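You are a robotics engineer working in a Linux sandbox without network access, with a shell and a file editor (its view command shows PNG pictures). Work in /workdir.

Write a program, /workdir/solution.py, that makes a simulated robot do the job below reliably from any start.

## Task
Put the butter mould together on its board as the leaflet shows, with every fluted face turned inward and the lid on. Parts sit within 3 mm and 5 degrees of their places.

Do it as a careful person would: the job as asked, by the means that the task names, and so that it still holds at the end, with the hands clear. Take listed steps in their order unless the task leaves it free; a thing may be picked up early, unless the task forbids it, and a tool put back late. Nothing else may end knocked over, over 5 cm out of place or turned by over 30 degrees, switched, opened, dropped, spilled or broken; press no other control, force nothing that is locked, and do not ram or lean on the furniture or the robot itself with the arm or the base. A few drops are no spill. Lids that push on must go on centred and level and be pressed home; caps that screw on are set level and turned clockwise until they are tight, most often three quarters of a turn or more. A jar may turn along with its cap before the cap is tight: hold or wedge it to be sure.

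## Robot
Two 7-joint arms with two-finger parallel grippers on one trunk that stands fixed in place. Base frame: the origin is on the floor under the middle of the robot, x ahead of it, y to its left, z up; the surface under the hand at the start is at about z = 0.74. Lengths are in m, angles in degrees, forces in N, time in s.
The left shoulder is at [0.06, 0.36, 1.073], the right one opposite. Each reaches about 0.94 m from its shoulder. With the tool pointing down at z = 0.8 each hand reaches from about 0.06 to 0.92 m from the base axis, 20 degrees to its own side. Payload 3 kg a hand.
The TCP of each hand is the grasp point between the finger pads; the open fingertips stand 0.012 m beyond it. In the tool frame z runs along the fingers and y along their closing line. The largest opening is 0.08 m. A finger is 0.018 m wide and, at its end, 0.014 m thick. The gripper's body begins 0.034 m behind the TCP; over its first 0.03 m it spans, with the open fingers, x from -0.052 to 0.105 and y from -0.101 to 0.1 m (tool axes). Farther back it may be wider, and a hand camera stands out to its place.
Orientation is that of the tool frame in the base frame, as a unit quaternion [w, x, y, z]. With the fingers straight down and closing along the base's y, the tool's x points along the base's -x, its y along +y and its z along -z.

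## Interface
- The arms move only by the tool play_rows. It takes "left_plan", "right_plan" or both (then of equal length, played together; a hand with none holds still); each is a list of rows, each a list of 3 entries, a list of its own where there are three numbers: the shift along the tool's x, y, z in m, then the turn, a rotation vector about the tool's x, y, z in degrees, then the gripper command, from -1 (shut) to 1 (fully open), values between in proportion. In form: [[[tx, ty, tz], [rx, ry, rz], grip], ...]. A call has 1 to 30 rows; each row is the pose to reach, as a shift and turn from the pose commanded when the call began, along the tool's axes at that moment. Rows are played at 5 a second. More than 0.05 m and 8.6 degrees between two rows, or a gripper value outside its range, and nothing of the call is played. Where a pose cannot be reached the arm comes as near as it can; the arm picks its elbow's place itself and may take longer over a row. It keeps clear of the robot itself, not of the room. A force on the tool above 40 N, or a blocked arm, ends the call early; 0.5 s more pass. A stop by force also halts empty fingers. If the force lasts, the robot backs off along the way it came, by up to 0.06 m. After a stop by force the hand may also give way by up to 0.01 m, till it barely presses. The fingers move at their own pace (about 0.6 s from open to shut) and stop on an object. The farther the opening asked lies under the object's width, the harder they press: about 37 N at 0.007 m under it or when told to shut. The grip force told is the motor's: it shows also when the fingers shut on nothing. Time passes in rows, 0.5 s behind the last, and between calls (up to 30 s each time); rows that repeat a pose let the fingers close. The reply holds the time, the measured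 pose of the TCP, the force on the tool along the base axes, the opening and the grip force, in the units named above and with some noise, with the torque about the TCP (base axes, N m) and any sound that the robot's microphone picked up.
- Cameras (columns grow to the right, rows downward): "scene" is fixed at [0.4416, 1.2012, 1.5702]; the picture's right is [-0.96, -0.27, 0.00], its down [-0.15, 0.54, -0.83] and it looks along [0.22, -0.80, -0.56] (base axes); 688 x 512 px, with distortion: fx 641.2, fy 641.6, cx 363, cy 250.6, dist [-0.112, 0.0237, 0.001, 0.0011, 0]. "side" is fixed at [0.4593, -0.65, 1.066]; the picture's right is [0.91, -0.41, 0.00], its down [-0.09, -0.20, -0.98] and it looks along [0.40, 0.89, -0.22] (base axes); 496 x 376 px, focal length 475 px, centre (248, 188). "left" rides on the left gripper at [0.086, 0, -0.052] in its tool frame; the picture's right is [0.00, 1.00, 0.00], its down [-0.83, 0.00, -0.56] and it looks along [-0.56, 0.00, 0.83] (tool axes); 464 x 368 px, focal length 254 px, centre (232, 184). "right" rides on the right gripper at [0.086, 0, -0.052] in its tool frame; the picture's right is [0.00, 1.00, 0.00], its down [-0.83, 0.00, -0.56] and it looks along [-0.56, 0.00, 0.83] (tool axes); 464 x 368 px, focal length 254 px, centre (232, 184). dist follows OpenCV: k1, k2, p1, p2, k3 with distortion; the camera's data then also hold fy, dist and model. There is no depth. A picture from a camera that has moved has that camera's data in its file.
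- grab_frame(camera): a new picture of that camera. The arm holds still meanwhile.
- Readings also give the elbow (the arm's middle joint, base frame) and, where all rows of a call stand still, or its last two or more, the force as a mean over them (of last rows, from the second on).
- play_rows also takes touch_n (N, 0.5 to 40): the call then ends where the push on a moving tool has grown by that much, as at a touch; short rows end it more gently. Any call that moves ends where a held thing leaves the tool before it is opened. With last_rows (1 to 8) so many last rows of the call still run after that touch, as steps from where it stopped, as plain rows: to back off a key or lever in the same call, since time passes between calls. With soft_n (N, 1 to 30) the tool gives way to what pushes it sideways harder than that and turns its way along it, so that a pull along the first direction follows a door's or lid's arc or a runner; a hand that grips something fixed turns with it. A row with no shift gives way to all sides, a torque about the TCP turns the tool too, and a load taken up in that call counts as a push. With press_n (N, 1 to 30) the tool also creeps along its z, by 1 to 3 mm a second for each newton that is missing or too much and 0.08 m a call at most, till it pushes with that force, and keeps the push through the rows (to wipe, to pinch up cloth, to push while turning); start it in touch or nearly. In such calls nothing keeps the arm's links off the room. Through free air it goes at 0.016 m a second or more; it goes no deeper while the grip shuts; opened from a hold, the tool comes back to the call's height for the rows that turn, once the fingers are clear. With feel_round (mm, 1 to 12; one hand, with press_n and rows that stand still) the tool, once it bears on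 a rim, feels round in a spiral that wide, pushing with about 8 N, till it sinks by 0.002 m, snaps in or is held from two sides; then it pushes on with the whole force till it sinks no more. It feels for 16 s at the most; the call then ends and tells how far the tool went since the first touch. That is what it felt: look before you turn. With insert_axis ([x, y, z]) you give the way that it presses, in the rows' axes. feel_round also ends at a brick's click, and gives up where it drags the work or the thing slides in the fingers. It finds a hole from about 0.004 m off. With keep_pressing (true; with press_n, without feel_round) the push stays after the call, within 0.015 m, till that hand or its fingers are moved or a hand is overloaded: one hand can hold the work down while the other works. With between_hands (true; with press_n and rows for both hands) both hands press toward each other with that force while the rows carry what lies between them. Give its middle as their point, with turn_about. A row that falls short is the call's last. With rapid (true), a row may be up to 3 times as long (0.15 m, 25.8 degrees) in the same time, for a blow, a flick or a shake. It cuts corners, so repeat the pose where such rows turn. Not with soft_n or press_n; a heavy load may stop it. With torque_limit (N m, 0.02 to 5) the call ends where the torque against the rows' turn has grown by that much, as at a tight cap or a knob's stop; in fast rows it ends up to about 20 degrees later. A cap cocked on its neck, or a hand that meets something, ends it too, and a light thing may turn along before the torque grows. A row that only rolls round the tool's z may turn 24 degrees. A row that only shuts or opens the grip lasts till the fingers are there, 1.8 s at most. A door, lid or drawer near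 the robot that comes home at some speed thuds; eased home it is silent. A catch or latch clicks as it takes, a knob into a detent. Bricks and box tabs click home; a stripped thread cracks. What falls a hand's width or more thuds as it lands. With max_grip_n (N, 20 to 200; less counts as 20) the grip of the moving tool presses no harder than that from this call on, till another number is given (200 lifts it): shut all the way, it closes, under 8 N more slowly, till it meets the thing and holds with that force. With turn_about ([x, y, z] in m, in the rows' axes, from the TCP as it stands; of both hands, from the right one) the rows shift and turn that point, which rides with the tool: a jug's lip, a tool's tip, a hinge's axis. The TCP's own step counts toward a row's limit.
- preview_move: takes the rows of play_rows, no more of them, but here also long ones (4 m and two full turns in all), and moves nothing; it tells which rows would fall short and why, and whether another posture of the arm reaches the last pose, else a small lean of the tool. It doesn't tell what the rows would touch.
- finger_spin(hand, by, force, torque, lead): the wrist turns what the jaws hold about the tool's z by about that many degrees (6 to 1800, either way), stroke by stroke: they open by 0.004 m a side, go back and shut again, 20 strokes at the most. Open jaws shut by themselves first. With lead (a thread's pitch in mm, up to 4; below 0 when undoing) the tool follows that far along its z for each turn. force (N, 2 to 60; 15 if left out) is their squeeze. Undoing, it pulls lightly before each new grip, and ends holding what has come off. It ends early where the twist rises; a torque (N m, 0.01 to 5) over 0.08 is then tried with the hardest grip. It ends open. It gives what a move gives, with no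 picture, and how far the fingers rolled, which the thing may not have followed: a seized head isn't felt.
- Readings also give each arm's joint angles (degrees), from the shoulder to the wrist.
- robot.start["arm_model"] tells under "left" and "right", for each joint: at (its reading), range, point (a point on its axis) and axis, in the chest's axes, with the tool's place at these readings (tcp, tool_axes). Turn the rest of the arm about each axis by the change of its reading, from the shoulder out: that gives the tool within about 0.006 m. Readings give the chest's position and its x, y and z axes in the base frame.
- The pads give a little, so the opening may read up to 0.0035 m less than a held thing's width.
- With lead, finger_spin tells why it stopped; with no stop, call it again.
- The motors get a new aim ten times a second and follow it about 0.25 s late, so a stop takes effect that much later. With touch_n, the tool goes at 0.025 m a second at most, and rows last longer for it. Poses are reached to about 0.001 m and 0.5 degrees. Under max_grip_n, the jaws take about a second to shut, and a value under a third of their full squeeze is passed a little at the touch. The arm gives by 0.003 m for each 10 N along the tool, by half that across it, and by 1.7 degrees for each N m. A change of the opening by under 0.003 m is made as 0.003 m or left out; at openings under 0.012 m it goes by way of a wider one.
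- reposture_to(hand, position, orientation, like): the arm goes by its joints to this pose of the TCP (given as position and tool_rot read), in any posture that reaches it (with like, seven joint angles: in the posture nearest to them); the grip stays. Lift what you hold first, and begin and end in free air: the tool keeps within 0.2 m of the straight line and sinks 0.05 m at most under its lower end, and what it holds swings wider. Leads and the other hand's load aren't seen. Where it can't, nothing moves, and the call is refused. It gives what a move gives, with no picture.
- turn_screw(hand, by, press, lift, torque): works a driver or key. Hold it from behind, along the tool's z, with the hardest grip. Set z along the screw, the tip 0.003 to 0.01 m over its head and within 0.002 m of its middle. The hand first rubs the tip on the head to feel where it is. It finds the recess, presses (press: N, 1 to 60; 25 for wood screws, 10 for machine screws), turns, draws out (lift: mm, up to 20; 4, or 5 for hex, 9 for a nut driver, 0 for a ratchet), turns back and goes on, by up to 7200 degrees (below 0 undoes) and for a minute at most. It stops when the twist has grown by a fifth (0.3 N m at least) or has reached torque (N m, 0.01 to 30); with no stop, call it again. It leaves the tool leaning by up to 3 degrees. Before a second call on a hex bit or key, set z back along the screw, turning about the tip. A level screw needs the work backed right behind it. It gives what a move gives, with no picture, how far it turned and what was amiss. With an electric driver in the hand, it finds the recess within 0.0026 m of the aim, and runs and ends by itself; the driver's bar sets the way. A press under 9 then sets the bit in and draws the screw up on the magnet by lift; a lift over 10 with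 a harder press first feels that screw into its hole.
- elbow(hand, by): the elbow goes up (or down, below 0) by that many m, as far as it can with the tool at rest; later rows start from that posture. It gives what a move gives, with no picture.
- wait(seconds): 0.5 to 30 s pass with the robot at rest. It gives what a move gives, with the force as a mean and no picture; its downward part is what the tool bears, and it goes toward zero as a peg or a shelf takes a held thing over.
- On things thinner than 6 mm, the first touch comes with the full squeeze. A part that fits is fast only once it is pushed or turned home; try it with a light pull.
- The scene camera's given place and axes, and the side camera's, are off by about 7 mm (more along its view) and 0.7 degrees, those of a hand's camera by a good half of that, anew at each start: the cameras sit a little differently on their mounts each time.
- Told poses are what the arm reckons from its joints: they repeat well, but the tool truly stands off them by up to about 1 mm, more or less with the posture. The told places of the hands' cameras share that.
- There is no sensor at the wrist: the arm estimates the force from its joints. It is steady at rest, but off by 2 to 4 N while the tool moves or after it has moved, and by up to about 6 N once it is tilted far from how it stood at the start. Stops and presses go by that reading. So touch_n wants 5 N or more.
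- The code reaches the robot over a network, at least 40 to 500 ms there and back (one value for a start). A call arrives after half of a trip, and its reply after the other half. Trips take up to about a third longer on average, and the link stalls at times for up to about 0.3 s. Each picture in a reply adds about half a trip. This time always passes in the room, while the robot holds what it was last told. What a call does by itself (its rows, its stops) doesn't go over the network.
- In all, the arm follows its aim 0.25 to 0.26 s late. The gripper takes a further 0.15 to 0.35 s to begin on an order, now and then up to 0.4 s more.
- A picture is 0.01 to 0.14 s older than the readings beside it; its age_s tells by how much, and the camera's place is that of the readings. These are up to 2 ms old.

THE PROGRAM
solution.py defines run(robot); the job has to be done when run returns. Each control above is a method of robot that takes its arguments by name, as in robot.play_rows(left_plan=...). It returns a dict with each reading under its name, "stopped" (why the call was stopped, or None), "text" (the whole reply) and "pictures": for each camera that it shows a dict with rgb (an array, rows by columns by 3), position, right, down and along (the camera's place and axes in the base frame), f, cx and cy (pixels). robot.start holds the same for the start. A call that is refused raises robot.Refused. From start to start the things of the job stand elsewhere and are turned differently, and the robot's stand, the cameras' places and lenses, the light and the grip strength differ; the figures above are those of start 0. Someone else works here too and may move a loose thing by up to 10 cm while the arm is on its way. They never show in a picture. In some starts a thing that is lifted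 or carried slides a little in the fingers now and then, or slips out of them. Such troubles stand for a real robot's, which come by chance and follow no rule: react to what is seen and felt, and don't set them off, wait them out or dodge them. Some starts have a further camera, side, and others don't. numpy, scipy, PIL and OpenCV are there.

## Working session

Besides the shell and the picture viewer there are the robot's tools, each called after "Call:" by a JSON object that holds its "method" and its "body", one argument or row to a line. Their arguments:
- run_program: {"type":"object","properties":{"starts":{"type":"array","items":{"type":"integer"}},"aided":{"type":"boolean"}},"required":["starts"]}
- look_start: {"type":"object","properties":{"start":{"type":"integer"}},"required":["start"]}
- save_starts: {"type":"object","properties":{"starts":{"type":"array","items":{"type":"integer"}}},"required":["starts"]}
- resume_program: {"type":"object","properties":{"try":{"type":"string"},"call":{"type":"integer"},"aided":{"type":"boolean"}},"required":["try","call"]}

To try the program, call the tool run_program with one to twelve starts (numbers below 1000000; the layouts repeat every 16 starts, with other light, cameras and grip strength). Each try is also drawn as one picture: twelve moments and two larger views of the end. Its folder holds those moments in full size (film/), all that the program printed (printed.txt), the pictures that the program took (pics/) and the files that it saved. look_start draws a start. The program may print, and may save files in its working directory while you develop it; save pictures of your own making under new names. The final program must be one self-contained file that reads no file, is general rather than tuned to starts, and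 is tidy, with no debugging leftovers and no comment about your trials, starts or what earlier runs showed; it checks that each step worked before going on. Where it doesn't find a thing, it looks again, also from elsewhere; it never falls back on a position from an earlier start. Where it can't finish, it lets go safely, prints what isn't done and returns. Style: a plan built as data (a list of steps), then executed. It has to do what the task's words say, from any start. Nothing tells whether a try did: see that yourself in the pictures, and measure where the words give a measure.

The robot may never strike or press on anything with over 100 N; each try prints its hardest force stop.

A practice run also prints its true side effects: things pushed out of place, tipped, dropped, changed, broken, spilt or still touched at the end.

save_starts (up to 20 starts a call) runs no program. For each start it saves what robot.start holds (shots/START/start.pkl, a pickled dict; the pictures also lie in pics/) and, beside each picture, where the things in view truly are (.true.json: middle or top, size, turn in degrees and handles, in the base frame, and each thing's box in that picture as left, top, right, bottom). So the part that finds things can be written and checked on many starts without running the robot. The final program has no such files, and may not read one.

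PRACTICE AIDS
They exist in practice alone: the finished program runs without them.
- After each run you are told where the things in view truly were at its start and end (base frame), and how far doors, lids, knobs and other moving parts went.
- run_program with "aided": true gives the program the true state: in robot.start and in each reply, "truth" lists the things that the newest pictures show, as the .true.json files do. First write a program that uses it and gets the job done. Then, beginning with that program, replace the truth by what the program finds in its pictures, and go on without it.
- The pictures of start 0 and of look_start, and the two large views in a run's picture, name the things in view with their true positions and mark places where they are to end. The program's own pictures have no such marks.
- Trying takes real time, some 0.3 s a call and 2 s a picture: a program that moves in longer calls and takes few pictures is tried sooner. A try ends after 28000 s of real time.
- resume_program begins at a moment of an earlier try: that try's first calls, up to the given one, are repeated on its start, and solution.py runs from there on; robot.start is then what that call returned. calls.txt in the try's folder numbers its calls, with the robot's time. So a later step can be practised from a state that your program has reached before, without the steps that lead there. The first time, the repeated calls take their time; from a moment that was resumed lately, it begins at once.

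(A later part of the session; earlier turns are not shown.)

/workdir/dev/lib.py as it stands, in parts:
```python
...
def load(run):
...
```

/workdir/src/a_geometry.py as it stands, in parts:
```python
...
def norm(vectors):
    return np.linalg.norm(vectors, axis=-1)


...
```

```bash
cd /workdir; cat src/d_planning.py src/e_bench.py
```

```text
# ---------------------------------------------------------------- planning

APPROACH = shift(z=-0.07)  # the hand comes and goes along its fingers

# Tool poses in a part's frame. A skew (lean, swing) is a misalignment that the closing jaws take out.
Grasps = namedtuple("Grasps", "tools costs width skews")
Holds = namedtuple("Holds", "arm thing tools reaches costs width")
Move = namedtuple("Move", "cost arm thing tool reach width goal")
Drag = namedtuple("Drag", "cost arm thing tools")


def make_grasps(shape, pads, costs, width, leans=(0,), swings=(0,)):
    tools = pads @ POINT_DOWN @ shift(z=-PAD)
    sound = np.isfinite(costs) & (HAND_BODY.at(tools).gap(shape.solid) > 3 * MM)
    return Grasps(tools[sound], costs[sound], width, grid(leans, swings).T)


def wall_grasps(shape, notch_x, notch_roll):
    """A wall by its two faces, from either long edge; and by its two long edges, from either face."""
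    height, tilts = shape.size[2], np.arange(-10, 61, 5)
    along, depth, tilt, flip, roll = grid(np.arange(-44, 45, 5.5), (10, 16, 23), tilts, (0, 180), (0, 180))
    pads = (shift(z=height / 2) @ turn(x=roll) @ turn(z=flip) @ shift(along * MM, 0, height / 2 - depth * MM)
            @ turn(y=tilt))
    costs = abs(along + 5.5) / 20 + abs(tilt - 10) / 25 + (23 - depth) / 5
    costs[(roll == notch_roll) & (abs(along) > notch_x - 15)] = np.inf
    yield make_grasps(shape, pads, costs, 0.012, (0, 10, -10, 20, -20, 30, -30), (0, 15, -15, 30, -30))
    along, rise, tilt, flip, roll = grid(np.arange(-45, 46, 9), (2, 4, 6, 8), tilts, (0, 180), (90, -90))
    pads = shift(z=height / 2) @ turn(x=roll) @ turn(z=flip) @ shift(along * MM, 0, rise * MM) @ turn(y=tilt)
    costs = np.where(abs(along) > notch_x - 15, np.inf, 1 + rise / 3 + abs(tilt) / 50)
    yield make_grasps(shape, pads, costs, height, swings=(0, 12, -12))


def lid_grasps():
    """The lid by its knob."""
    heading, tilt = grid(np.arange(0, 360, 10), np.arange(0, 51, 5))
    yield make_grasps(LID, shift(z=0.04) @ turn(z=heading) @ turn(y=tilt), tilt / 20, 0.028)


GRASPS = {SIDE: [*wall_grasps(SIDE, 61, 0)], END: [*wall_grasps(END, 36, 180)], LID: [*lid_grasps()]}


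def wide(width):
    """The opening for coming over a part."""
    return min(width + 0.03, 0.08)


def slack(width):
    """The opening for letting go of it."""
    return min(width + 0.012, 0.08)


def work_cost(arm, tools, opening, obstacles, costs):
    """Add what it costs to work at each tool pose, for want of reach and of room."""
    costs = np.where(tools[:, 2, 2] < -0.45, costs, np.inf)
    for pose in (tools, tools @ APPROACH, shift(z=0.06) @ tools):
        open_ = np.isfinite(costs)
        costs[open_] += arm.strain(pose[open_])
    for pose in (tools, tools @ shift(z=-0.025)):
        open_ = np.isfinite(costs)
        gap = arm.clearance(pose[open_], opening, obstacles)
        costs[open_] += np.where(gap > 1.5 * MM, 2 * np.clip(1 - gap / 0.012, 0, 1) ** 2, np.inf)
    return costs


def find_holds(arm, thing, grasps, obstacles):
    """The grasps that an arm can get on a thing as it lies, each with the tool pose to reach for."""
    around, square = Boxes.joined([obstacles, thing.solid]), thing.pose @ grasps.tools
    pads = frame(position=(square @ shift(z=PAD))[:, :3, 3])
    level = unit(np.cross(square[:, :3, 1], (0, 0, 1)))
    best, reaches = np.full(len(square), np.inf), square.copy()
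    for lean, swing in grasps.skews:
        tools = pads @ turn(z=swing) @ turn(*lean * level.T) @ inv(pads) @ square
        price = abs(lean) / 6 + abs(swing) / 10
        costs = work_cost(arm, tools, wide(grasps.width), around, np.where(best > price + 1, price, np.inf))
        reaches[costs < best], best = tools[costs < best], np.minimum(best, costs)
    got = np.isfinite(best)
    return Holds(arm, thing, grasps.tools[got], inv(thing.pose) @ reaches[got], (best + grasps.costs)[got],
                 grasps.width)


def cheapest(moves):
    return min(filter(None, moves), key=lambda move: move.cost, default=None)


def best_move(all_holds, goals, obstacles):
    """The cheapest move with any of the holds to any of the goals, or None."""
    moves = []
    for (arm, thing, tools, reaches, costs, width), goal in product(all_holds, goals):
        costs = work_cost(arm, goal @ tools, slack(width), obstacles, costs)
        if np.isfinite(costs).any():
            best = costs.argmin()
            moves.append(Move(costs[best], arm, thing, tools[best], reaches[best], width, goal))
    return cheapest(moves)


def slides(thing, clutter, around):
    """Free ways for a thing to slide, as shifts; first those that end with most room around it, well in reach."""
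    upright = abs(thing.pose[2, 1]) < 0.5 and thing.shape is not LID
    heading, length = grid(bearing(thing.pose[:3, 0]) + np.arange(0, 360, 180 if upright else 15),
                           (0.02, 0.04, 0.06, 0.09, 0.12, 0.16, 0.2))
    ways = shift(*[np.outer(length * way(np.radians(heading)), np.linspace(0, 1, 21)) for way in (np.cos, np.sin)])
    gaps = thing.shape.solid.at(shift(z=0.008) @ ways @ thing.pose).gap(clutter)
    free = gaps.min(1) > min(gaps[0, 0], 4 * MM) - 0.5 * MM
    spine = carry_points(ways[:, -1] @ thing.pose, thing.shape.size * [(-0.4, 0, 0.5), (0, 0, 0.5), (0.4, 0, 0.5)])
    room = np.minimum(around.distance(spine).min(1), 0.14).mean(1)
    remote = norm(np.maximum(abs(spine[:, 1, :2] - (0.62, 0)) - (0.12, 0.35), 0))
    return ways[free][np.argsort((0.5 * remote + 0.1 * length - room)[free])]


def find_drag(arms, thing, way, obstacles):
    """The cheapest way to drag a thing along under the shut fingertips, or None."""
    along, heading, tilt = grid((0, 0.2, -0.2, 0.44, -0.44), range(0, 360, 30), (0, 15, -15, 30, 45))
    top = abs(thing.pose[2, 1:3]) @ thing.shape.size[1:] / 2 + 0.009 * np.sin(np.radians(abs(tilt)))
    spots = shift(*(thing.middle + np.outer(along * thing.shape.size[0], thing.pose[:3, 0])).T) @ shift(z=top)
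    tools = way[:, None] @ (spots @ turn(z=bearing(thing.pose[:3, 0]) + heading) @ POINT_DOWN @ turn(y=tilt)
                            @ shift(z=-0.012))
    drags = []
    for arm in arms:
        costs = abs(along) * 8 + abs(tilt) / 15
        for stage in tools[::4]:
            costs = work_cost(arm, stage, 0, obstacles, costs)
        if np.isfinite(costs).any():
            drags.append(Drag(costs.min(), arm, thing, tools[:, costs.argmin()]))
    return cheapest(drags)


def lowest_heights(arm, way, obstacles):
    """Heights along a way at which the hand and its load pass just clear of everything, with easy slopes."""
    heights = np.arange(TABLE_Z + (0.04 if arm.held else 0.14), 1.12, 0.01)
    needed = np.full(len(way), np.inf)
    for height in heights:
        blocked = np.isinf(needed)
        poses = shift(z=height - way[blocked, 2, 3]) @ way[blocked]
        gap = arm.clearance(poses, max(arm.width, arm.opening), obstacles)
        if arm.held:
            gap = np.minimum(gap, arm.held.shape.solid.at(poses @ arm.in_hand).gap(obstacles))
        needed[blocked] = np.where(gap > 0.014, height, np.inf)
    needed[[0, -1]] = np.maximum(needed[[0, -1]], way[[0, -1], 2, 3])
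    rows = np.arange(len(way))
    return (needed - 0.02 * np.maximum(abs(rows[:, None] - rows) - 1, 0)).max(1)


def find_route(arm, goal, obstacles):
    """Poses that take the hand to the goal: directly, or else by way of a nearer place."""
    start, pace = arm.pose, 0.022 if arm.held else 0.035
    between = arm.shoulder + 0.85 * ((start + goal)[:3, 3] / 2 - arm.shoulder)
    for detour in [[], *[[shift(*between) @ turn(z=heading) @ POINT_DOWN] for heading in (0, 90, -90, 180)]]:
        stops = [start, *detour, goal]
        for long_ways in product((False, True), repeat=len(stops) - 1):
            way = np.concatenate([stops[:1], *map(glide, stops, stops[1:], long_ways, repeat(pace))])
            if arm.posture(way[1:])[2].min() < 3:
                continue
            heights = lowest_heights(arm, way, obstacles)
            if np.isfinite(heights).all():
                way[:, 2, 3] = heights if arm.held else np.maximum(heights, way[:, 2, 3])
                _, reach, angle = arm.posture(way[1:])
                if reach.min() > -0.004 and angle.min() > 3:
                    return np.concatenate([glide(start, way[0]), way[1:], glide(way[-1], goal)])
    raise Trouble(f"no way was found for the {arm.name} hand")


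def viewpoint(arm, target, heading, obstacles):
    """The cost and the tool pose of a good slanting look at a point, near the heading given."""
    swing, dip, distance = grid(range(-40, 41, 20), (45, 55, 65, 75), (0.18, 0.22, 0.27, 0.32))
    tools = (shift(*target) @ turn(z=heading + swing) @ POINT_DOWN @ turn(y=dip - 90) @ shift(z=-distance)
             @ inv(CAMERA))
    costs = arm.strain(tools) + abs(abs(swing) - 20) / 20 + abs(dip - 55) / 15 + distance / 0.05
    costs[(arm.clearance(tools, 0.08, obstacles) < 0.02) | (tools[:, 2, 3] < TABLE_Z + 0.12)] = np.inf
    return costs.min(), tools[costs.argmin()]


# ---------------------------------------------------------------- the bench

# Survey poses: x, y toward the arm's own side, heading, and the lean of the fingers.
SURVEYS = (((0.70, 0.42, -40, 15), (0.79, 0.25, -120, 10), (0.66, 0.08, 0, 15)),
           ((0.60, 0.40, -60, 5), (0.74, 0.12, -150, 5), (0.58, 0.00, -20, 10)))


class Bench:
    """The table as the robot knows it, and the looking that keeps this knowledge fresh."""

    def __init__(self, robot):
        link = Link(robot)
        self.arms = [Arm(link, name) for name in HANDS]
        self.things, self.views, self.leaflet, self.busy = [], [], [], None

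    @property
    def board(self):
        return next(thing for thing in self.things if thing.shape is BOARD)

    def clutter(self, *but):
        """What stands on the table, but for the things given."""
        return Boxes.joined([*self.leaflet, *[thing.solid for thing in self.things if thing not in but]])

    def obstacles(self, *but):
        return Boxes.joined([TABLE, self.clutter(*but)])

    def seat_of(self, thing):
        """The seat that a thing sits in, the right way round, or None."""
        for seat in SEATS.get(thing.shape, ()):
            ideal = Thing(thing.shape, self.board.pose @ seat)
            if thing.faced and norm(thing.middle - ideal.middle) < 2.5 * MM and apart(thing.pose, ideal.pose)[1] < 4:
                return seat
        return None

    def seated(self):
        held = [arm.held for arm in self.arms]
        return [thing for thing in self.things if self.seat_of(thing) is not None and thing not in held]

    def travel(self, arm, goal):
        """Bring a hand to a pose, with the other one out of the way."""
        for other in self.arms:
            if arm.contorted and not arm.held if other is arm else self.busy is not arm:
                self.park(other)
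        self.busy = arm
        arm.follow(find_route(arm, goal, self.obstacles(arm.held)))

    def carry(self, arm, pose):
        """Bring the held part to a pose, with a look at it before it passes over anything. Returns the last look."""
        for _ in range(8):
            route = find_route(arm, pose @ inv(arm.in_hand), self.obstacles(arm.held))
            sagged = arm.held.shape.solid.at(shift(z=-0.025) @ route @ arm.in_hand)
            over = [(sagged.gap(thing.solid) < 4 * MM).argmax() for thing in self.things if thing is not arm.held]
            leg = min([rows for rows in over if 2 < rows < len(route) - 2], default=len(route))
            arm.follow(route[:leg])
            view = arm.look()
            self.track_held(arm, view)
            if norm(arm.held.pose[:3, 3] - pose[:3, 3]) < 6 * MM and leg == len(route):
                return view
        raise Trouble(f"the {arm.held.shape.name} could not be brought to its place")

    def park(self, arm):
        rest = shift(0.62, arm.side * 0.58, 1.05) @ POINT_DOWN
        if apart(arm.pose, rest)[0] > 0.02:
            arm.follow(find_route(arm, rest, self.obstacles(arm.held)))
        if arm.contorted:
            arm.straighten()

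    def survey(self):
        """Look the table over; closer and from elsewhere too, if a part is not found."""
        self.views = []
        for poses, enough in zip(SURVEYS, (0.66, 0.52)):
            self.sweep(poses)
            self.leaflet = self.leaflet or find_leaflet(self.views)
            for thing in sorted(self.things, key=lambda thing: (thing.shape is not BOARD, self.certainty(thing))) * 2:
                self.find_again(thing)
            missing = self.find_new()
            doubtful = [thing for thing in self.things if self.certainty(thing) < enough]
            if not missing and not doubtful:
                return
            for thing, heading in product(doubtful[:2], (0, 120, -120)):
                self.views += filter(None, [self.look_at(thing.middle, heading)])
        raise Trouble("not found: " + ", ".join(shape.name for shape in missing + [t.shape for t in doubtful]))

    def sweep(self, poses):
        for arm in sorted(self.arms, key=lambda arm: arm is not self.busy):
            arm.opening = 0.08
            for x, y, heading, lean in poses:
                place = shift(x, arm.side * y, 1.04) @ turn(z=arm.side * heading)
                self.travel(arm, place @ POINT_DOWN @ turn(y=lean))
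                self.views.append(arm.look())
                self.views[-1].note_table_tone()

    def certainty(self, thing):
        return match(self.views, thing, self.things)[0]

    def best_guess(self, guesses, known):
        """The guess that the pictures bear out best, of those that the known things leave room for."""
        solid = Boxes.joined([TABLE, *[thing.solid for thing in known]])
        rated = [(match(self.views, guess, known)[0] + 20 * min(guess.solid.gap(solid) + 3 * MM, 0), guess)
                 for guess in guesses]
        return max(rated, key=lambda found: found[0], default=(-np.inf, None))

    def find_new(self):
        """Search the table for the parts not seen yet, and learn the cameras' mounts. Returns what is missing."""
        missing = list(PARTS)
        for thing in self.things:
            missing.remove(thing.shape)
        for shape in missing[:]:
            if guess := self.best_guess(find_on_table(self.views, shape, self.things), self.things)[1]:
                things = [*self.things, guess]
                fit(self.views, {thing: resting(thing, 0.01, 3) for thing in things}, things, True, (8, 6, 4, 2, 1.5))
                if match(self.views, guess, things)[0] > 0.66:
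                    self.things = things
                    missing.remove(shape)
        return missing

    def find_again(self, thing):
        """Follow a known thing, or search for it if it has left its place. The board takes its load along."""
        before, leeway = thing.pose, resting if thing.on_table else tumbling
        load = [other for other in self.things if thing.shape is BOARD and not other.on_table]
        track(self.views, thing, leeway(thing, MM, 1), self.things, 0.5)
        if self.certainty(thing) < 0.75:
            known = [other for other in self.things if other is not thing and self.certainty(other) > 0.25]
            guesses = [*find_on_table(self.views, thing.shape, known)]
            if thing.shape is not BOARD:
                guesses += find_anywhere(self.views, thing.shape, known, thing.middle)
            quality, guess = self.best_guess(guesses, known)
            if quality > max(self.certainty(thing) + 0.08, 0.4):
                thing.pose, thing.faced = guess.pose, guess.faced
        if thing.shape is BOARD and apart(before, thing.pose)[1] > 90:
            thing.pose = thing.pose @ turn(z=180)
        for other in load:
            other.pose = thing.pose @ inv(before) @ other.pose

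    def face(self, thing):
        """Find out which face of a wall is fluted, by closer looks if the survey doesn't show it."""
        if thing.faced:
            return
        verdict = fluting(self.views, thing, self.things)
        for side in (1, -1):
            if abs(verdict) < 0.8:
                view = self.look_at(thing.middle, bearing(-side * thing.pose[:3, 1]))
                if view and track([view], thing, resting(thing, 2 * MM, 2), self.things):
                    verdict += fluting([view], thing, self.things)
        if abs(verdict) >= 0.8:
            thing.pose, thing.faced = thing.pose @ turn(z=0 if verdict > 0 else 180), True

    def look_at(self, target, heading):
        """A slanting picture of a point, by the hand that gets there best; None if neither does."""
        options = [(*viewpoint(arm, target, heading, self.obstacles()), arm) for arm in self.arms]
        cost, tool, arm = min(options, key=lambda option: option[0] + 3 * (option[2] is not self.busy))
        if not np.isfinite(cost):
            return None
        arm.opening = 0.08
        self.travel(arm, tool)
        return arm.look()

    def track_mould(self, views):
        """Follow the board together with what is seated on it."""
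        members = [self.board, *self.seated()]
        mould, before = merged(members), self.board.pose
        others = [thing for thing in self.things if thing not in members]
        if not track(views, mould, resting(mould, 1.5 * MM, 1), others, 0.5):
            raise Trouble("the board is not where it was")
        for thing in members:
            thing.pose = mould.pose @ inv(before) @ thing.pose

    def track_held(self, arm, view):
        """Measure how a part lies in the fingers."""
        play = (3 * MM, 0.4 * MM, 3 * MM, 2, 4, 3) if arm.held.shape is LID else (3 * MM, 0.3 * MM, 4 * MM, 0.3, 4, 0.3)
        if not track([view], arm.held, Freedom(arm.pose @ shift(z=PAD), np.array(play)), self.things, 0.5):
            raise Trouble(f"the {arm.held.shape.name} is not seen in the fingers")
        arm.in_hand = inv(arm.pose) @ arm.held.pose
```

```bash
cd /workdir; cat src/f_work.py; cat dev/hook.py; cat dev/ed.py
```

```text
# ---------------------------------------------------------------- the work

def into_groove(toward):
    """A long side's way into its groove: one corner first, then up against the walls, then upright."""
    sx, sy = np.where(toward[:2] < 0, -1, 1)
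    corner = shift(sx * 0.085, sy * 0.006)
    stages = ((-2.5, -2.5, 12, 2, 10), (-2.5, -2.5, 3.8, 2, 10), (1.5, 1, 3.3, 2, 10), (1.3, 0.5, 1, 2, 6),
              (1, 0.5, 0.5, 0, 3), (0.7, 0.5, -1.5, 0, 0))
    return [corner @ shift(sx * x * MM, sy * y * MM, z * MM) @ turn(-sy * roll, sx * pitch) @ inv(corner)
            for x, y, z, pitch, roll in stages]


def straight_down(depth):
    return lambda toward: [shift(z=depth + 0.006), shift(z=-0.003)]


# A step is done when so many parts of its shape are seated. Its entry gives the part's poses
# on the way in, from the seat.
Step = namedtuple("Step", "task shape count entry")
PLAN = (
    Step("stand the first long side in its groove", SIDE, 1, into_groove),
    Step("stand the second long side in its groove", SIDE, 2, into_groove),
    Step("lap the first short end over the sides", END, 1, straight_down(0.048)),
    Step("lap the second short end over the sides", END, 2, straight_down(0.048)),
    Step("put the lid on", LID, 1, straight_down(0.01)),
)
MOST_MOVES = 24
STOP_COST = 15


class Fitter(Bench):
    """Carries out the plan's steps."""

    def steps_left(self):
        shapes = [thing.shape for thing in self.seated()]
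        return [step for step in PLAN if shapes.count(step.shape) < step.count]

    def advance(self, step):
        """Make one move: a part into its seat for this step, or else into a handier place."""
        due = [earlier.shape for earlier in PLAN[:PLAN.index(step) + 1]]
        seated = [thing for thing in self.seated() if thing.shape in due]
        loose = [thing for thing in self.things if thing.shape is not BOARD and thing not in seated]
        strays = sorted((thing for thing in loose if not thing.on_table), key=lambda thing: -thing.middle[2])
        things = strays or [thing for thing in loose if thing.shape is step.shape]
        seats = {thing: self.open_seats(thing) if thing.shape is step.shape else [] for thing in things}
        for thing in things:
            self.face(thing)
        moves = (self.choose(thing, seats[thing], rests(thing.shape), self.obstacles(thing)) for thing in things)
        move = next(filter(None, moves), None) if strays else cheapest(moves)
        if not move:
            return self.drag(self.choose_drag(things[0], seats[things[0]]))
        self.take(move)
        if any(move.goal is seat for seat in seats[move.thing]):
            self.seat(move.arm, inv(self.board.pose) @ move.goal, step.entry)
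            self.inspect(move.thing)
        else:
            self.set_down(move.arm, move.goal)

    def open_seats(self, thing):
        """The seats for a thing that no other part takes up or lies across."""
        taken = [self.seat_of(other) for other in self.seated() if other is not thing]
        blocking = self.clutter(thing, self.board, *self.seated())
        seats = [self.board.pose @ seat for seat in SEATS[thing.shape] if not any(seat is other for other in taken)]
        return [seat for seat in seats if thing.shape.solid.at(shift(z=[0, 0.04]) @ seat).gap(blocking).min() > 4 * MM]

    def choose(self, thing, seats, kinds_of_rest, obstacles, tries=10):
        """The first move of the best way to a seat, with stops on the table if need be; or None."""
        holds = [find_holds(arm, thing, grasps, obstacles) for arm in self.arms for grasps in GRASPS[thing.shape]]
        if not any(len(hold.tools) for hold in holds):
            return None
        move = best_move(holds, seats, obstacles) if thing.faced else None
        for kind, kind_of_rest in enumerate(kinds_of_rest):
            if move:
                break
            options = []
            for first in islice(self.moves_aside(holds, kind_of_rest, obstacles), tries):
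                rested = Thing(thing.shape, first.goal, faced=True)
                onward = self.choose(rested, seats, kinds_of_rest[:kind], obstacles, 2) if seats or kind else first
                if onward:
                    options.append(first._replace(cost=first.cost + onward.cost + STOP_COST))
            move = cheapest(options)
        return move

    def moves_aside(self, holds, kind_of_rest, obstacles):
        """Moves to open spots of the table, those near both the part and the board first."""
        thing = holds[0].thing
        x, y, yaw = grid(np.arange(0.45, 0.8, 0.05), np.arange(-0.45, 0.46, 0.05), range(0, 360, 30))
        spots = ((shift(x, y, TABLE_Z) @ turn(z=yaw))[:, None] @ kind_of_rest).reshape(-1, 4, 4)
        room = Boxes(thing.shape.solid.poses, thing.shape.solid.halves + 0.04)
        spots = spots[room.at(shift(z=0.041) @ spots).gap(obstacles) > 0]
        way = sum(norm(spots[:, :3, 3] - place) for place in (thing.middle, self.board.middle, (0.5, 0, TABLE_Z)))
        for spot in spots[np.argsort(way + NOISE.normal(0, 0.06, len(way)))[:60]]:
            if move := best_move(holds, [spot], obstacles):
                yield move

    def choose_drag(self, thing, seats):
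        """A drag after which a thing can be gripped, or else the one that gains it the most room."""
        obstacles, support = self.obstacles(thing), [] if thing.on_table else [self.board]
        ways = slides(thing, self.clutter(thing), self.clutter(thing, *support))
        aboard = [self.board.solid.distance(carry_points(way[-1], thing.middle[None]) * (1, 1, 0)
                                            + (0, 0, TABLE_Z)).min() == 0 for way in ways]
        for way in (ways[aboard] if support else ways)[:12]:
            drag, slid = find_drag(self.arms, thing, way, obstacles), Thing(thing.shape, way[-1] @ thing.pose, True)
            if drag and self.choose(slid, seats, rests(thing.shape), obstacles, 2):
                return drag
        for way in ways:
            if drag := find_drag(self.arms, thing, way, obstacles):
                return drag
        raise Trouble(f"no way was found to get at the {thing.shape.name}")

    def drag(self, drag):
        """Slide a part along under the fingertips, and see where it has got to."""
        _, arm, thing, tools = drag
        arm.opening = 0
        self.travel(arm, shift(z=0.015) @ tools[0] @ APPROACH)
        self.confirm(arm, thing)
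        arm.follow(glide(arm.pose, shift(z=0.015) @ tools[0]))
        if not arm.feel(shift(z=-0.02) @ tools[0], force=6):
            raise Trouble(f"the {thing.shape.name} was not felt")
        start = arm.pose
        arm.play(tools[1:] @ inv(tools[0]) @ start, press_n=9, insert_axis=(-start[2, :3]).tolist())
        thing.pose = shift(z=start[2, 3] - arm.pose[2, 3]) @ arm.pose @ inv(start) @ thing.pose
        arm.follow(glide(arm.pose, shift(z=0.015) @ arm.pose @ APPROACH))
        self.confirm(arm, thing)

    def confirm(self, arm, thing):
        if not track([arm.look()], thing, resting(thing, 2 * MM, 2), self.things, 0.5):
            raise Trouble(f"the {thing.shape.name} is not where it was")

    def take(self, move):
        """Come over a part, make sure of it by eye, grip it and lift it."""
        arm, thing = move.arm, move.thing
        arm.opening = wide(move.width)
        self.travel(arm, thing.pose @ move.reach @ APPROACH)
        for _ in range(3):
            self.confirm(arm, thing)
            reach = thing.pose @ move.reach
            distance, angle = apart(arm.pose, reach)
            if distance < 2.5 * MM and angle < 3:
                break
            if arm.feel(reach @ shift(z=-min(distance, 0.04)), reach):
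                raise Trouble(f"the {arm.name} hand touched something on its way to the {thing.shape.name}")
        arm.grip(0)
        if not -0.004 < arm.width - move.width < 0.002:
            raise Trouble(f"the fingers closed to {arm.width / MM:.0f} mm on the {thing.shape.name}")
        arm.held, arm.in_hand = thing, inv(move.tool)
        arm.follow(glide(arm.pose, shift(z=0.015) @ arm.pose))

    def seat(self, arm, seat, entry):
        """Bring the held part into its seat, pushing gently, and let go."""
        thing = arm.held
        way_in = seat @ entry((inv(self.board.pose @ seat) @ [*arm.shoulder, 1])[:3])
        above = shift(z=way_in[0, 2, 3] + 0.008 - seat[2, 3]) @ seat
        for _ in range(4):
            self.track_mould([self.carry(arm, self.board.pose @ above)])
            first, *rest = self.board.pose @ way_in @ inv(arm.in_hand)
            arm.follow(glide(arm.pose, first))
            touched = arm.feel(*rest, force=10)
            error = twist(inv(self.board.pose @ seat) @ thing.pose)
            if error[2] < 1.8 * MM and norm(error[3:]) < 3:
                return self.let_go(arm)
            arm.follow(glide(arm.pose, shift(z=above[2, 3] - seat[2, 3] - error[2]) @ arm.pose))
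        raise Trouble(f"the {thing.shape.name} did not go into its seat")

    def set_down(self, arm, spot):
        """Stand the held part on the table."""
        thing = arm.held
        self.carry(arm, shift(z=0.02) @ spot)
        arm.feel(*shift(z=[0.008, -0.002]) @ spot @ inv(arm.in_hand), force=6)
        self.let_go(arm)
        thing.pose = spot

    def let_go(self, arm):
        arm.held = None
        arm.grip(max(arm.opening, slack(arm.width)))
        arm.follow(glide(arm.pose, arm.pose @ APPROACH))

    def inspect(self, thing):
        """Check by eye that a part sits in its seat, with its flutes inward."""
        facing = bearing(-thing.pose[:3, 1])
        view = self.look_at(thing.middle, facing) or self.look_at(thing.middle, facing + 180)
        if not view:
            raise Trouble(f"the {thing.shape.name} could not be looked at")
        self.track_mould([view])
        found = track([view], thing, Freedom(thing.pose, np.array([MM, MM, 2 * MM, 2, 1, 1])), self.things, 0.5)
        if thing.shape is not LID and fluting([view], thing, self.things) < -0.5:
            thing.pose = thing.pose @ turn(z=180)
        if not found or self.seat_of(thing) is None:
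            raise Trouble(f"the {thing.shape.name} does not sit right")

    def free_hands(self):
        """Put down what is still held and back away."""
        for arm in self.arms:
            if arm.held:
                thing, tools = arm.held, inv(arm.in_hand)[None]
                holds = [Holds(arm, thing, tools, tools, np.zeros(1), arm.width)]
                move = next((move for kind in rests(thing.shape)
                             for move in self.moves_aside(holds, kind, self.obstacles(thing))), None)
                if move:
                    self.travel(arm, shift(z=0.02) @ move.goal @ tools[0])
                arm.feel(shift(z=TABLE_Z - arm.pose[2, 3]) @ arm.pose, force=6)
            if arm.pose[2, 3] < TABLE_Z + 0.2:
                self.let_go(arm)


def finish(fitter):
    """Work until the plan is done or too much has gone wrong."""
    shaken = True
    for _ in range(MOST_MOVES):
        try:
            if shaken:
                fitter.free_hands()
                fitter.survey()
            shaken = False
            if not fitter.steps_left():
                return
            fitter.advance(fitter.steps_left()[0])
        except Trouble as trouble:
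            print(f"Looking again: {trouble}.")
            shaken = True


def run(robot):
    fitter = Fitter(robot)
    finish(fitter)
    try:
        fitter.free_hands()
        for arm in fitter.arms:
            fitter.park(arm)
    except Trouble as trouble:
        print(f"The hands are not back at rest: {trouble}.")
    for step in fitter.steps_left():
        print(f"Not done: {step.task}.")


# ---- development recorder (not part of the final program)
import pickle as _pickle
_run = run
_STATES = []
class _Rec:
    def __init__(s, robot):
        s._r = robot; s.start = robot.start; s.Refused = robot.Refused; s.log = [('start', {}, robot.start)]
    def __getattr__(s, name):
        f = getattr(s._r, name)
        def g(**k):
            r = f(**k); s.log.append((name, k, r)); return r
        return g
def _wrap(name, before=None, after=None):
    f = getattr(Fitter, name)
    def g(self, *a):
        globals()['_F'] = self
        x = before(self, *a) if before else None
        r = f(self, *a)
        if after: after(self, x, *a)
        return r
    setattr(Fitter, name, g)
def _say(*a): print(*a, end=' ')
def _snap(F): _STATES.append(dict(call=len(_REC.log), things=[(t.shape.name, t.pose, t.faced) for t in F.things], leaflet=[tuple(l) for l in F.leaflet], mounts={a.name: a.camera.mount for a in F.arms}, tones={a.name: list(a.camera.tones) for a in F.arms}))
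def _kind(t): 
    u = abs(t.pose[2, :3]); return ('end', 'flat', 'up')[u.argmax()] + ('' if u.max() > .998 else f'~{np.degrees(np.arccos(u.max())):.0f}') + ('' if t.on_table else f'@{(t.middle[2]-TABLE_Z)*1e3:.0f}')
_wrap('advance', lambda F, s: _snap(F))
_wrap('free_hands', lambda F: _snap(F))
_wrap('take', lambda F, m: _say(f"[{len(_REC.log)}]{m.arm.name[0].upper()}:{m.thing.shape.name[:5].strip()}/{_kind(m.thing)}/{m.cost:.0f}"))
_wrap('drag', lambda F, d: _say(f"[{len(_REC.log)}]DRAG:{d.thing.shape.name[:5].strip()}/{_kind(d.thing)}"))
_wrap('set_down', lambda F, a, s: _say('>table'))
def _held(F, was, arm, view):
    d, a = apart(was, arm.held.pose)
    if d > 0.0045 or a > 4.5: _say(f'(slid {d*1e3:.0f}mm {a:.0f}deg)')
_wrap('track_held', lambda F, arm, v: arm.held.pose, _held)
def _judge(robot):
    seen = robot.grab_frame(camera='scene').get('truth')
    if not seen: return
    seen = seen['things'] if isinstance(seen, dict) else seen
    N = {'long mould side': SIDE, 'short mould end': END, 'mould lid': LID}
    b = [t for t in seen if t['name'] == 'mould board'][0]
    B = shift(*b['centre'][:2], TABLE_Z) @ turn(z=b['yaw']); out = []
    for t in seen:
        if t['name'] in N:
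            s = N[t['name']]
            e = min(((norm(Thing(s, B @ seat).middle + (0, 0, 0.015 * (s is LID)) - t['centre']), abs(wrap(bearing((B @ seat)[:3, 0]) + 180 - t['yaw']))) for seat in SEATS[s]), key=lambda e: e[0])
            out.append((e[0] * 1e3, min(e[1], 180 - e[1]) if s is LID else e[1]))
    out = np.array(out)
    print('\nRESULT', 'OK' if len(out) == 5 and (out.max(0) < (3, 5)).all() else 'BAD', out.max(0).round(1))
def run(robot):
    rec = _Rec(robot); globals()['_REC'] = rec
    try:
        _run(rec)
        _judge(robot)
    finally:
        _pickle.dump((rec.log, _STATES), open('log.pkl', 'wb'))
def sub(path, old, new, count=1):
    s=open('/workdir/src/'+path).read()
    assert s.count(old)>=1, (path, old)
    open('/workdir/src/'+path,'w').write(s.replace(old,new,count))
def between(path, a, b, new):
    s=open('/workdir/src/'+path).read()
    i=s.index(a); j=s.index(b,i) if b else len(s)
    open('/workdir/src/'+path,'w').write(s[:i]+new+s[j:])
```

View /workdir/start0/pics/000_scene.png

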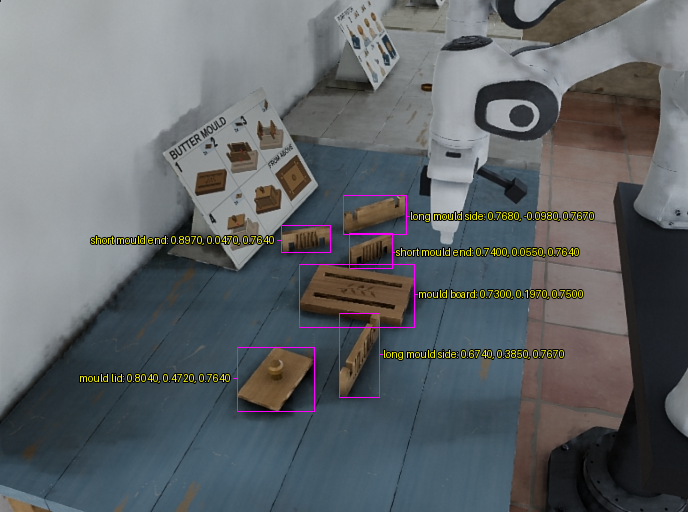

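```bash
cd /workdir; cat dev/lib.py dev/calls.py dev/pics.py dev/rp.py; cat dev/t_held2.py; cat dev/gather.py; ls /tmp/held_* ; ls runs | tail -30; du -sh runs; df -h /workdir | tail -1
```

```text
import pickle,glob,json,time,sys,os
SRC=''.join(open(f).read() for f in sorted(glob.glob('/workdir/src/[a-z]_*.py')))
exec(compile(SRC,'src','exec'))
np.set_printoptions(suppress=True,linewidth=170,precision=3)
def load(run):
    log,dbg=pickle.load(open(run+'/log.pkl','rb'))
    class R: start=log[0][2]
    L=Link(R); A={h:Arm(L,h) for h in HANDS}; C={h:Camera() for h in HANDS}; V=[]
    for i,(n,k,r) in enumerate(log[1:]):
        L.readings.update(r)
        if n=='grab_frame' and k['camera'] in C:
            c=k['camera']; v=View(C[c],r['pictures'][c],fingers(A[c].width).at(A[c].pose)); v.rgb=r['pictures'][c]['rgb']; v.tool=A[c].pose; v.call=i+1; v.name=c; v.truth=r.get('truth'); V.append(v)
    return log,dbg,A,C,V
def draw(v,things,sc=2):
    im=cv2.resize(v.rgb,None,fx=sc,fy=sc,interpolation=cv2.INTER_CUBIC)
    for t in things:
        o=v.outline(t,things); off,tr=v.nearest_edges(o,2)
        for p,ou,f,w in zip(o.pixels,o.outer,off,tr):
            col=((0,255,0) if ou else (0,200,255)) if abs(f)<1.1 and w>.2 else (255,0,0)
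            cv2.circle(im,tuple(((p+.5)*sc*8-4).astype(int)),11,col,-1,cv2.LINE_AA,3)
    return im
def mont(ims,name='/workdir/dev/m.png',cols=3,w=620):
    ims=[cv2.resize(i,(w,int(w*368/464)),interpolation=cv2.INTER_AREA) for i in ims]
    while len(ims)%cols: ims.append(ims[0]*0)
    cv2.imwrite(name,np.vstack([np.hstack(ims[k:k+cols]) for k in range(0,len(ims),cols)])[...,::-1])
NAMES={'mould board':BOARD,'long mould side':SIDE,'short mould end':END,'mould lid':LID}
def truth(s):
    return [Thing(NAMES[t['name']],shift(*t['centre'][:2],.74)@turn(z=t['yaw'])) for t in json.load(open(f'/workdir/shots/{s%16}/pics/000_scene.true.json'))['things'] if t['name'] in NAMES]
BYNAME={s.name:s for s in (BOARD,SIDE,END,LID)}
def state(run,call):
    """things believed at the last snapshot before a call, and the views with that calibration"""
    log,S,A,C,V=load(run)
    st=[s for s in S if s['call']<=call][-1]
    for h in HANDS: C[h].mount=st['mounts'][h]; C[h].tones=list(st['tones'][h])
    return [Thing(BYNAME[n],p,f) for n,p,f in st['things']],{v.call:v for v in V},log,st
import pickle,sys,numpy as np
log,_=pickle.load(open(sys.argv[1]+'/log.pkl','rb'))
a,b=(int(x) for x in sys.argv[2:4]) if len(sys.argv)>3 else (1,len(log))
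for i,(n,k,r) in list(enumerate(log))[a:b]:
    if n=='grab_frame': print(i,'pic',k['camera']); continue
    h='left' if 'left_plan' in k or k.get('hand')=='left' else 'right'
    rows=k.get(h+'_plan',[])
    print(i,n,h,len(rows),{x:y for x,y in k.items() if 'plan' not in x},'t',r.get('time'),r.get(h+'_position'),'w',r.get(h+'_width'),'F',r.get(h+'_force'),'J',np.round(r.get(h+'_joint angles',[0])).astype(int).tolist(),r.get('stopped') or '', r.get('sound') or '')
exec(open('/workdir/dev/lib.py').read())
log,_=pickle.load(open(sys.argv[1]+'/log.pkl','rb'))
ims=[]
for i in map(int,sys.argv[2:]):
    im=next(iter(log[i][2]['pictures'].values()))['rgb'].copy(); cv2.putText(im,str(i),(5,25),0,.8,(255,255,0),2); ims.append(im)
mont(ims,cols=min(3,len(ims)),w=520)
# replays a run with its own solution.py and prints the seating details
import sys,pickle,numpy as np
run=sys.argv[1]; upto=int(sys.argv[2])
lib=open('/workdir/dev/lib.py').read().replace("exec(compile(SRC,'src','exec'))",f"exec(open('{run}/solution.py').read().split('# ---- development')[0])")
exec(open('/workdir/dev/replay.py').read().replace("exec(open('/workdir/dev/lib.py').read())",'exec(lib)'))
R,log=replay(sys.argv[1],upto); ims=[]; want=[int(a) for a in sys.argv[3:]]
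S=np.array([1e3]*3+[1]*3)
def err(F,t):
    return min((twist(inv(F.board.pose@s)@t.pose)*S for s in SEATS[t.shape]),key=lambda e:norm(e[:3])).round(1)
_feel=Arm.feel
def feel(self,*p,force=8):
    r=_feel(self,*p,force=force)
    if self.held: print(R.i,'feel',r,err(F,self.held),log[R.i][2][self.name+'_force'],self.pose[:3,2].round(2))
    return r
Arm.feel=feel
_track=track
def track(views,thing,freedom,others,enough=.6):
    p=thing.pose; r=_track(views,thing,freedom,others,enough)
    if len(views)==1:
        if R.i>=min(want,default=0)-12: print(R.i,'track',thing.shape.name,r,np.round(match(views,thing,others),2),(twist(inv(p)@thing.pose)*S).round(1))
        if R.i in want: ims[:]=[i for i in ims if i[0]!=R.i]+[(R.i,draw(views[0],F.things))]
    return r
F=Fitter(R)
try: finish(F)
except Done: pass
if ims: mont([i[1] for i in ims],cols=min(3,len(ims)),w=560)
exec(open('/workdir/dev/lib.py').read())
SLID={('29',145):150,('30',60):0,('30',101):113,('35',34):0,('35',98):0,('35',117):0,('28',89):0,('38',19):0}
rows=[]
for f in sorted(glob.glob('/tmp/held_*.pkl')):
    for d in pickle.load(open(f,'rb')):
        c=Camera(); c.mount=d['mount']; c.tones=d['tones']
        v=View(c,d['pic'],fingers(d['width']).at(d['tool']))
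        t=Thing(BYNAME[d['shape']],d['tool']@d['in0']); others=[Thing(BYNAME[n],p) for n,p in d['others']]
        about=d['tool']@shift(z=PAD); before=t.pose
        play=np.array((2*MM,.4*MM,2*MM,1.5,1.5,2) if t.shape is LID else (1*MM,.3*MM,1*MM,.2,.3,.2))
        fit([v],{t:Freedom(about,play)},others); m=match([v],t,others)
        six=twist(inv(about)@t.pose@inv(before)@about)*([1e3]*3+[1]*3)
        key=(f[-6:-4],d['grasp']); slid=key in SLID and d['call']>SLID[key]
        if slid or m[0]<.8 or norm(six[:3])>2: print(*key,d['call'],d['shape'][:5],int(d['width']*1e3),'SLID' if slid else '    ',round(m[0],2),m[1],six[[0,2,4]].round(1))
# collects the in-hand pictures of a run by replaying it
import sys,pickle,numpy as np
run=sys.argv[1]
lib=open('/workdir/dev/lib.py').read().replace("exec(compile(SRC,'src','exec'))",f"exec(open('{run}/solution.py').read().split('# ---- development')[0])")
exec(open('/workdir/dev/replay.py').read().replace("exec(open('/workdir/dev/lib.py').read())",'exec(lib)'))
R,log=replay(sys.argv[1],int(sys.argv[2]) if len(sys.argv)>2 else None); out=[]; first={}
_take=Fitter.take
def take(self,m): first[m.arm.name]=(inv(m.tool),R.i); _take(self,m)
Fitter.take=take
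_th=Bench.track_held
def th(self,arm,view):
    out.append(dict(call=R.i,pic=log[R.i][2]['pictures'][arm.name],tool=arm.pose,width=arm.width,mount=arm.camera.mount,tones=list(arm.camera.tones),shape=arm.held.shape.name,in0=first[arm.name][0],grasp=first[arm.name][1],others=[(t.shape.name,t.pose) for t in self.things if t is not arm.held]))
    _th(self,arm,view); out[-1]['est']=arm.in_hand
Bench.track_held=th
import io,contextlib
with contextlib.redirect_stdout(io.StringIO()):
    try: finish(Fitter(R))
    except Done: pass
pickle.dump(out,open('/tmp/held_'+sys.argv[1].split('/')[-1]+'.pkl','wb')); print(sys.argv[1],len(out),R.i,len(log))
/tmp/held_015_start28.pkl
/tmp/held_015_start29.pkl
/tmp/held_015_start30.pkl
/tmp/held_015_start31.pkl
/tmp/held_015_start32.pkl
/tmp/held_015_start33.pkl
/tmp/held_015_start34.pkl
/tmp/held_015_start35.pkl
/tmp/held_015_start36.pkl
/tmp/held_015_start37.pkl
/tmp/held_015_start38.pkl
/tmp/held_015_start39.pkl
011_start4
011_start5
011_start6
011_start7
012_start16
012_start17
012_start18
012_start19
012_start20
012_start21
012_start22
012_start23
012_start24
012_start25
012_start26
012_start27
013_start17
014_start22
015_start28
015_start29
015_start30
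015_start31
015_start32
015_start33
015_start34
015_start35
015_start36
015_start37
015_start38
015_start39
1.6G	runs
/dev/vda        252G  3.2G   79G   4% /
```

```bash
cd /workdir; export OMP_NUM_THREADS=1; cat > /tmp/stops.py <<'E'
exec(open('/workdir/dev/lib.py').read())
for run in sorted(glob.glob('runs/015_start*')):
    log,_=pickle.load(open(run+'/log.pkl','rb')); last=dict(log[0][2]); n=0
    for i,(name,k,r) in enumerate(log[1:],1):
        if name=='play_rows' and r.get('stopped'):
            h='left' if 'left_plan' in k else 'right'
            p0=np.array(last[h+'_position']); p1=np.array(r[h+'_position']); goal=norm(np.array(k[h+'_plan'][-1][0]))
            n+=1
            if n<7: print(run[-2:],i,h[0],k.get('touch_n'),f'went {norm(p1-p0)*1e3:.0f} of {goal*1e3:.0f}', 'w',round(r[h+'_width']*1e3),'F0',last[h+'_force'],'F',r[h+'_force'],r['stopped'][:70])
        last.update(r)
E
python3 /tmp/stops.py | cut -c1-190 | head -60
```

```text
28 42 l None went 109 of 109 w 0 F0 [-1.3, 1.1, -0.1] F [-0.7, 0.4, -0.9] stopped in row 8 (left hand): the held thing left the tool; the comman
28 71 l None went 55 of 58 w 0 F0 [-1.9, 1.5, -1.3] F [-2.6, 1.7, -0.6] stopped in row 21 (left hand): the held thing left the tool; the comma
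28 176 l None went 12 of 92 w 8 F0 [-2.0, 0.4, -0.3] F [-1.9, 1.4, -1.3] stopped in row 3 (left hand): the held thing left the tool; the comman
28 213 r 8 went 5 of 72 w 42 F0 [-2.1, 3.6, 1.3] F [-2.3, 4.5, -4.0] stopped in row 5 (right hand): the force on the tool changed by as muc
28 236 r 8 went 5 of 72 w 42 F0 [-2.5, 5.4, 3.0] F [-2.1, 3.9, -2.6] stopped in row 5 (right hand): the force on the tool changed by as muc
28 259 r 8 went 3 of 71 w 42 F0 [-4.5, 1.9, 2.6] F [-1.7, 4.8, -3.0] stopped in row 4 (right hand): the force on the tool changed by as muc
29 24 l None went 46 of 50 w 0 F0 [1.0, -0.5, -2.5] F [-0.2, -1.1, -0.9] stopped in row 4 (left hand): the held thing left the tool; the comman
29 92 r 10 went 14 of 18 w 12 F0 [-1.6, 1.8, -1.4] F [-1.6, -0.6, 1.1] stopped in row 21 (right hand): the force on the tool changed by as mu
29 109 r None went 156 of 186 w 0 F0 [-0.7, 1.4, -1.5] F [-2.2, 1.1, -1.4] stopped in row 9 (right hand): the held thing left the tool; the comma
29 159 r 10 went 54 of 58 w 11 F0 [-0.5, 2.4, -2.4] F [-0.2, 0.8, -0.4] stopped in row 14 (right hand): the force on the tool changed by as mu
30 46 r 10 went 12 of 18 w 12 F0 [1.3, 0.4, -0.1] F [-0.5, -0.1, -0.7] stopped in row 21 (right hand): the force on the tool changed by as mu
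30 51 r 10 went 12 of 18 w 12 F0 [0.0, 0.6, -0.9] F [1.5, 0.9, 1.2] stopped in row 21 (right hand): the force on the tool changed by as mu
30 56 r 10 went 15 of 18 w 12 F0 [1.0, 1.3, -1.3] F [2.5, -1.3, 3.0] stopped in row 21 (right hand): the force on the tool changed by as mu
30 76 l 10 went 53 of 57 w 11 F0 [0.4, -0.8, -0.3] F [0.4, 0.4, 2.6] stopped in row 14 (left hand): the force on the tool changed by as muc
31 52 l 10 went 16 of 18 w 12 F0 [0.9, -0.2, -0.1] F [0.2, -1.2, 2.1] stopped in row 21 (left hand): the force on the tool changed by as muc
34 104 l 10 went 54 of 58 w 12 F0 [1.4, 0.8, 1.1] F [0.9, 0.4, 0.4] stopped in row 14 (left hand): the force on the tool changed by as muc
34 128 r 10 went 53 of 58 w 11 F0 [1.6, -1.1, -0.7] F [-0.2, -2.3, 2.5] stopped in row 14 (right hand): the force on the tool changed by as mu
35 62 l None went 79 of 114 w 0 F0 [0.3, 1.1, -1.8] F [1.8, 0.3, -0.4] stopped in row 5 (left hand): the held thing left the tool; the comman
36 34 l 10 went 11 of 17 w 12 F0 [0.6, -1.3, -1.7] F [0.4, -2.1, -1.0] stopped in row 21 (left hand): the force on the tool changed by as muc
36 44 l 10 went 12 of 17 w 12 F0 [0.3, -0.9, -1.6] F [0.3, -2.0, 2.2] stopped in row 19 (left hand): the force on the tool changed by as muc
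36 48 l 6 went 17 of 54 w 12 F0 [1.1, 0.6, -0.8] F [0.8, -0.8, 0.0] stopped in row 6 (left hand): the force on the tool changed by as much
36 101 r 10 went 13 of 17 w 12 F0 [1.1, 1.1, -0.5] F [-0.1, 0.2, 2.1] stopped in row 21 (right hand): the force on the tool changed by as mu
37 32 l 10 went 12 of 17 w 12 F0 [-0.3, -2.1, 1.6] F [0.2, -2.3, 0.1] stopped in row 17 (left hand): the force on the tool changed by as muc
37 37 l 10 went 15 of 17 w 12 F0 [-2.1, -2.9, -0.1] F [-0.8, -0.6, 2.0] stopped in row 21 (left hand): the force on the tool changed by as muc
37 74 r 10 went 33 of 57 w 12 F0 [-0.5, -0.1, 1.0] F [-0.2, -1.3, 0.7] stopped in row 11 (right hand): the force on the tool changed by as mu
38 30 l 6 went 0 of 57 w 11 F0 [1.2, 2.5, 4.0] F [0.0, 1.1, 0.4] stopped in row 3 (left hand): the force on the tool changed by as much
38 79 r None went 118 of 126 w 0 F0 [-0.5, -1.9, -0.4] F [-1.3, 0.0, -1.0] stopped in row 20 (right hand): the held thing left the tool; the comm
39 177 l None went 17 of 15 w 0 F0 [-0.7, 0.3, 0.6] F [-2.5, 0.1, 3.0] stopped in row 2 (left hand): the held thing left the tool; the comman
39 204 l None went 78 of 127 w 0 F0 [-1.3, 0.1, -0.7] F [-1.1, -0.3, -1.3] stopped in row 7 (left hand): the held thing left the tool; the comman
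```

```bash
cd /workdir; export OMP_NUM_THREADS=1; cat dev/t_held.py | head -40; python3 - <<'E'
import pickle
log,_=pickle.load(open('/workdir/runs/015_start30/log.pkl','rb'))
d=pickle.load(open('/tmp/held_015_start30.pkl','rb'))
print([x['call'] for x in d])
print(log[d[0]['call']][2].get('truth'))
E
```

```text
exec(open('/workdir/dev/lib.py').read())
def crispness(view,thing,others):
    o=view.outline(thing,others); off,tr=view.nearest_edges(o,2)
    w=1+4*unit(o.normals)[:,1]**2
    inside = lookup(view.wood(), o.pixels - 2.5 * o.normals)
    return (w*(np.minimum(2*tr,1)*np.exp(-(off/.7)**2)-(inside<-.5)*o.outer)).sum()/max(w.sum(),20)
def est(view,thing,tool,others):
    before=thing.pose; about=tool@shift(z=PAD); found=[]
    play=np.array((2*MM,.4*MM,2*MM,1.5,1.5,2) if thing.shape is LID else (2*MM,.3*MM,2*MM,.3,.7,.3))
    for x,z in product((0,5,-5,10,-10,15,-15),(0,4,8,12,16,20,24)):
        thing.pose=before; displace(thing,about,(x*MM,0,z*MM,0,0,0))
        fit([view],{thing:Freedom(about,play)},others)
        found.append((crispness(view,thing,others),twist(inv(about)@thing.pose@inv(before)@about)*([1e3]*3+[1]*3),thing.pose))
    return found
ims=[]
for f in sorted(glob.glob('/tmp/held_*.pkl'))[int(sys.argv[1])::2]:
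    for d in pickle.load(open(f,'rb')):
        c=Camera(); c.mount=d['mount']; c.tones=d['tones']
        v=View(c,d['pic'],fingers(d['width']).at(d['tool'])); v.rgb=d['pic']['rgb']
        t=Thing(BYNAME[d['shape']],d['tool']@d['in0']); others=[Thing(BYNAME[n],p) for n,p in d['others']]
        F=est(v,t,d['tool'],others); b=max(F,key=lambda f:f[0])
        far=max((f[0] for f in F if norm((f[1]-b[1])[:3])>3),default=0)
        if norm(F[0][1][:3])>1.6 or norm((b[1]-F[0][1])[:3])>1.5 or F[0][0]<.55:
            print(f[-6:-4],d['grasp'],d['call'],d['shape'][:5],int(d['width']*1e3),f"first {F[0][0]:.2f}",F[0][1][[0,2,4]].round(1),f"best {b[0]:.2f}",b[1][[0,2,4]].round(1),f'other {far:.2f}','down',(-d['tool'][2,[0,2]]).round(1))
        else: ims.append((F[0][0],*F[0][1][[0,2,4]]))
ims=np.array(ims); print(len(ims),'quiet; mean',ims.mean(0),'sd',ims.std(0))
[25, 27, 42, 44, 49, 54, 70, 72, 74, 91, 93, 95, 112, 114, 116, 118]
[{'name': 'mould board', 'centre': [0.603, 0.038, 0.75], 'size': [0.21, 0.14, 0.02], 'yaw': -55.0, 'tilt': 0, 'foot_top_z': [0.74, 0.76]}, {'name': 'long mould side', 'centre': [0.66, 0.121, 0.804], 'size': [0.17, 0.012, 0.054], 'yaw': -57.0, 'tilt': 0, 'foot_top_z': [0.776, 0.831]}, {'name': 'long mould side', 'centre': [0.699, -0.214, 0.767], 'size': [0.17, 0.012, 0.054], 'yaw': 75.0, 'tilt': 0, 'foot_top_z': [0.74, 0.794]}, {'name': 'short mould end', 'centre': [0.88, -0.101, 0.764], 'size': [0.112, 0.012, 0.048], 'yaw': -63.0, 'tilt': 0, 'foot_top_z': [0.74, 0.788]}, {'name': 'short mould end', 'centre': [0.829, 0.203, 0.764], 'size': [0.112, 0.012, 0.048], 'yaw': 119.0, 'tilt': 0, 'foot_top_z': [0.74, 0.788]}, {'name': 'mould lid', 'centre': [0.855, 0.348, 0.764], 'size': [0.132, 0.082, 0.048], 'yaw': 95.0, 'tilt': 0, 'foot_top_z': [0.74, 0.788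]}, {'name': 'seal', 'centre': [0.71, -0.88, 0.747], 'size': [0.054, 0.054, 0.014], 'yaw': -90.0, 'tilt': 0, 'foot_top_z': [0.74, 0.754]}, {'name': 'leaflet', 'centre': [1.079, -0.023, 0.873], 'size': [0.42, 0.193, 0.265], 'yaw': -92.0, 'tilt': 0, 'foot_top_z': [0.74, 1.005]}]
```

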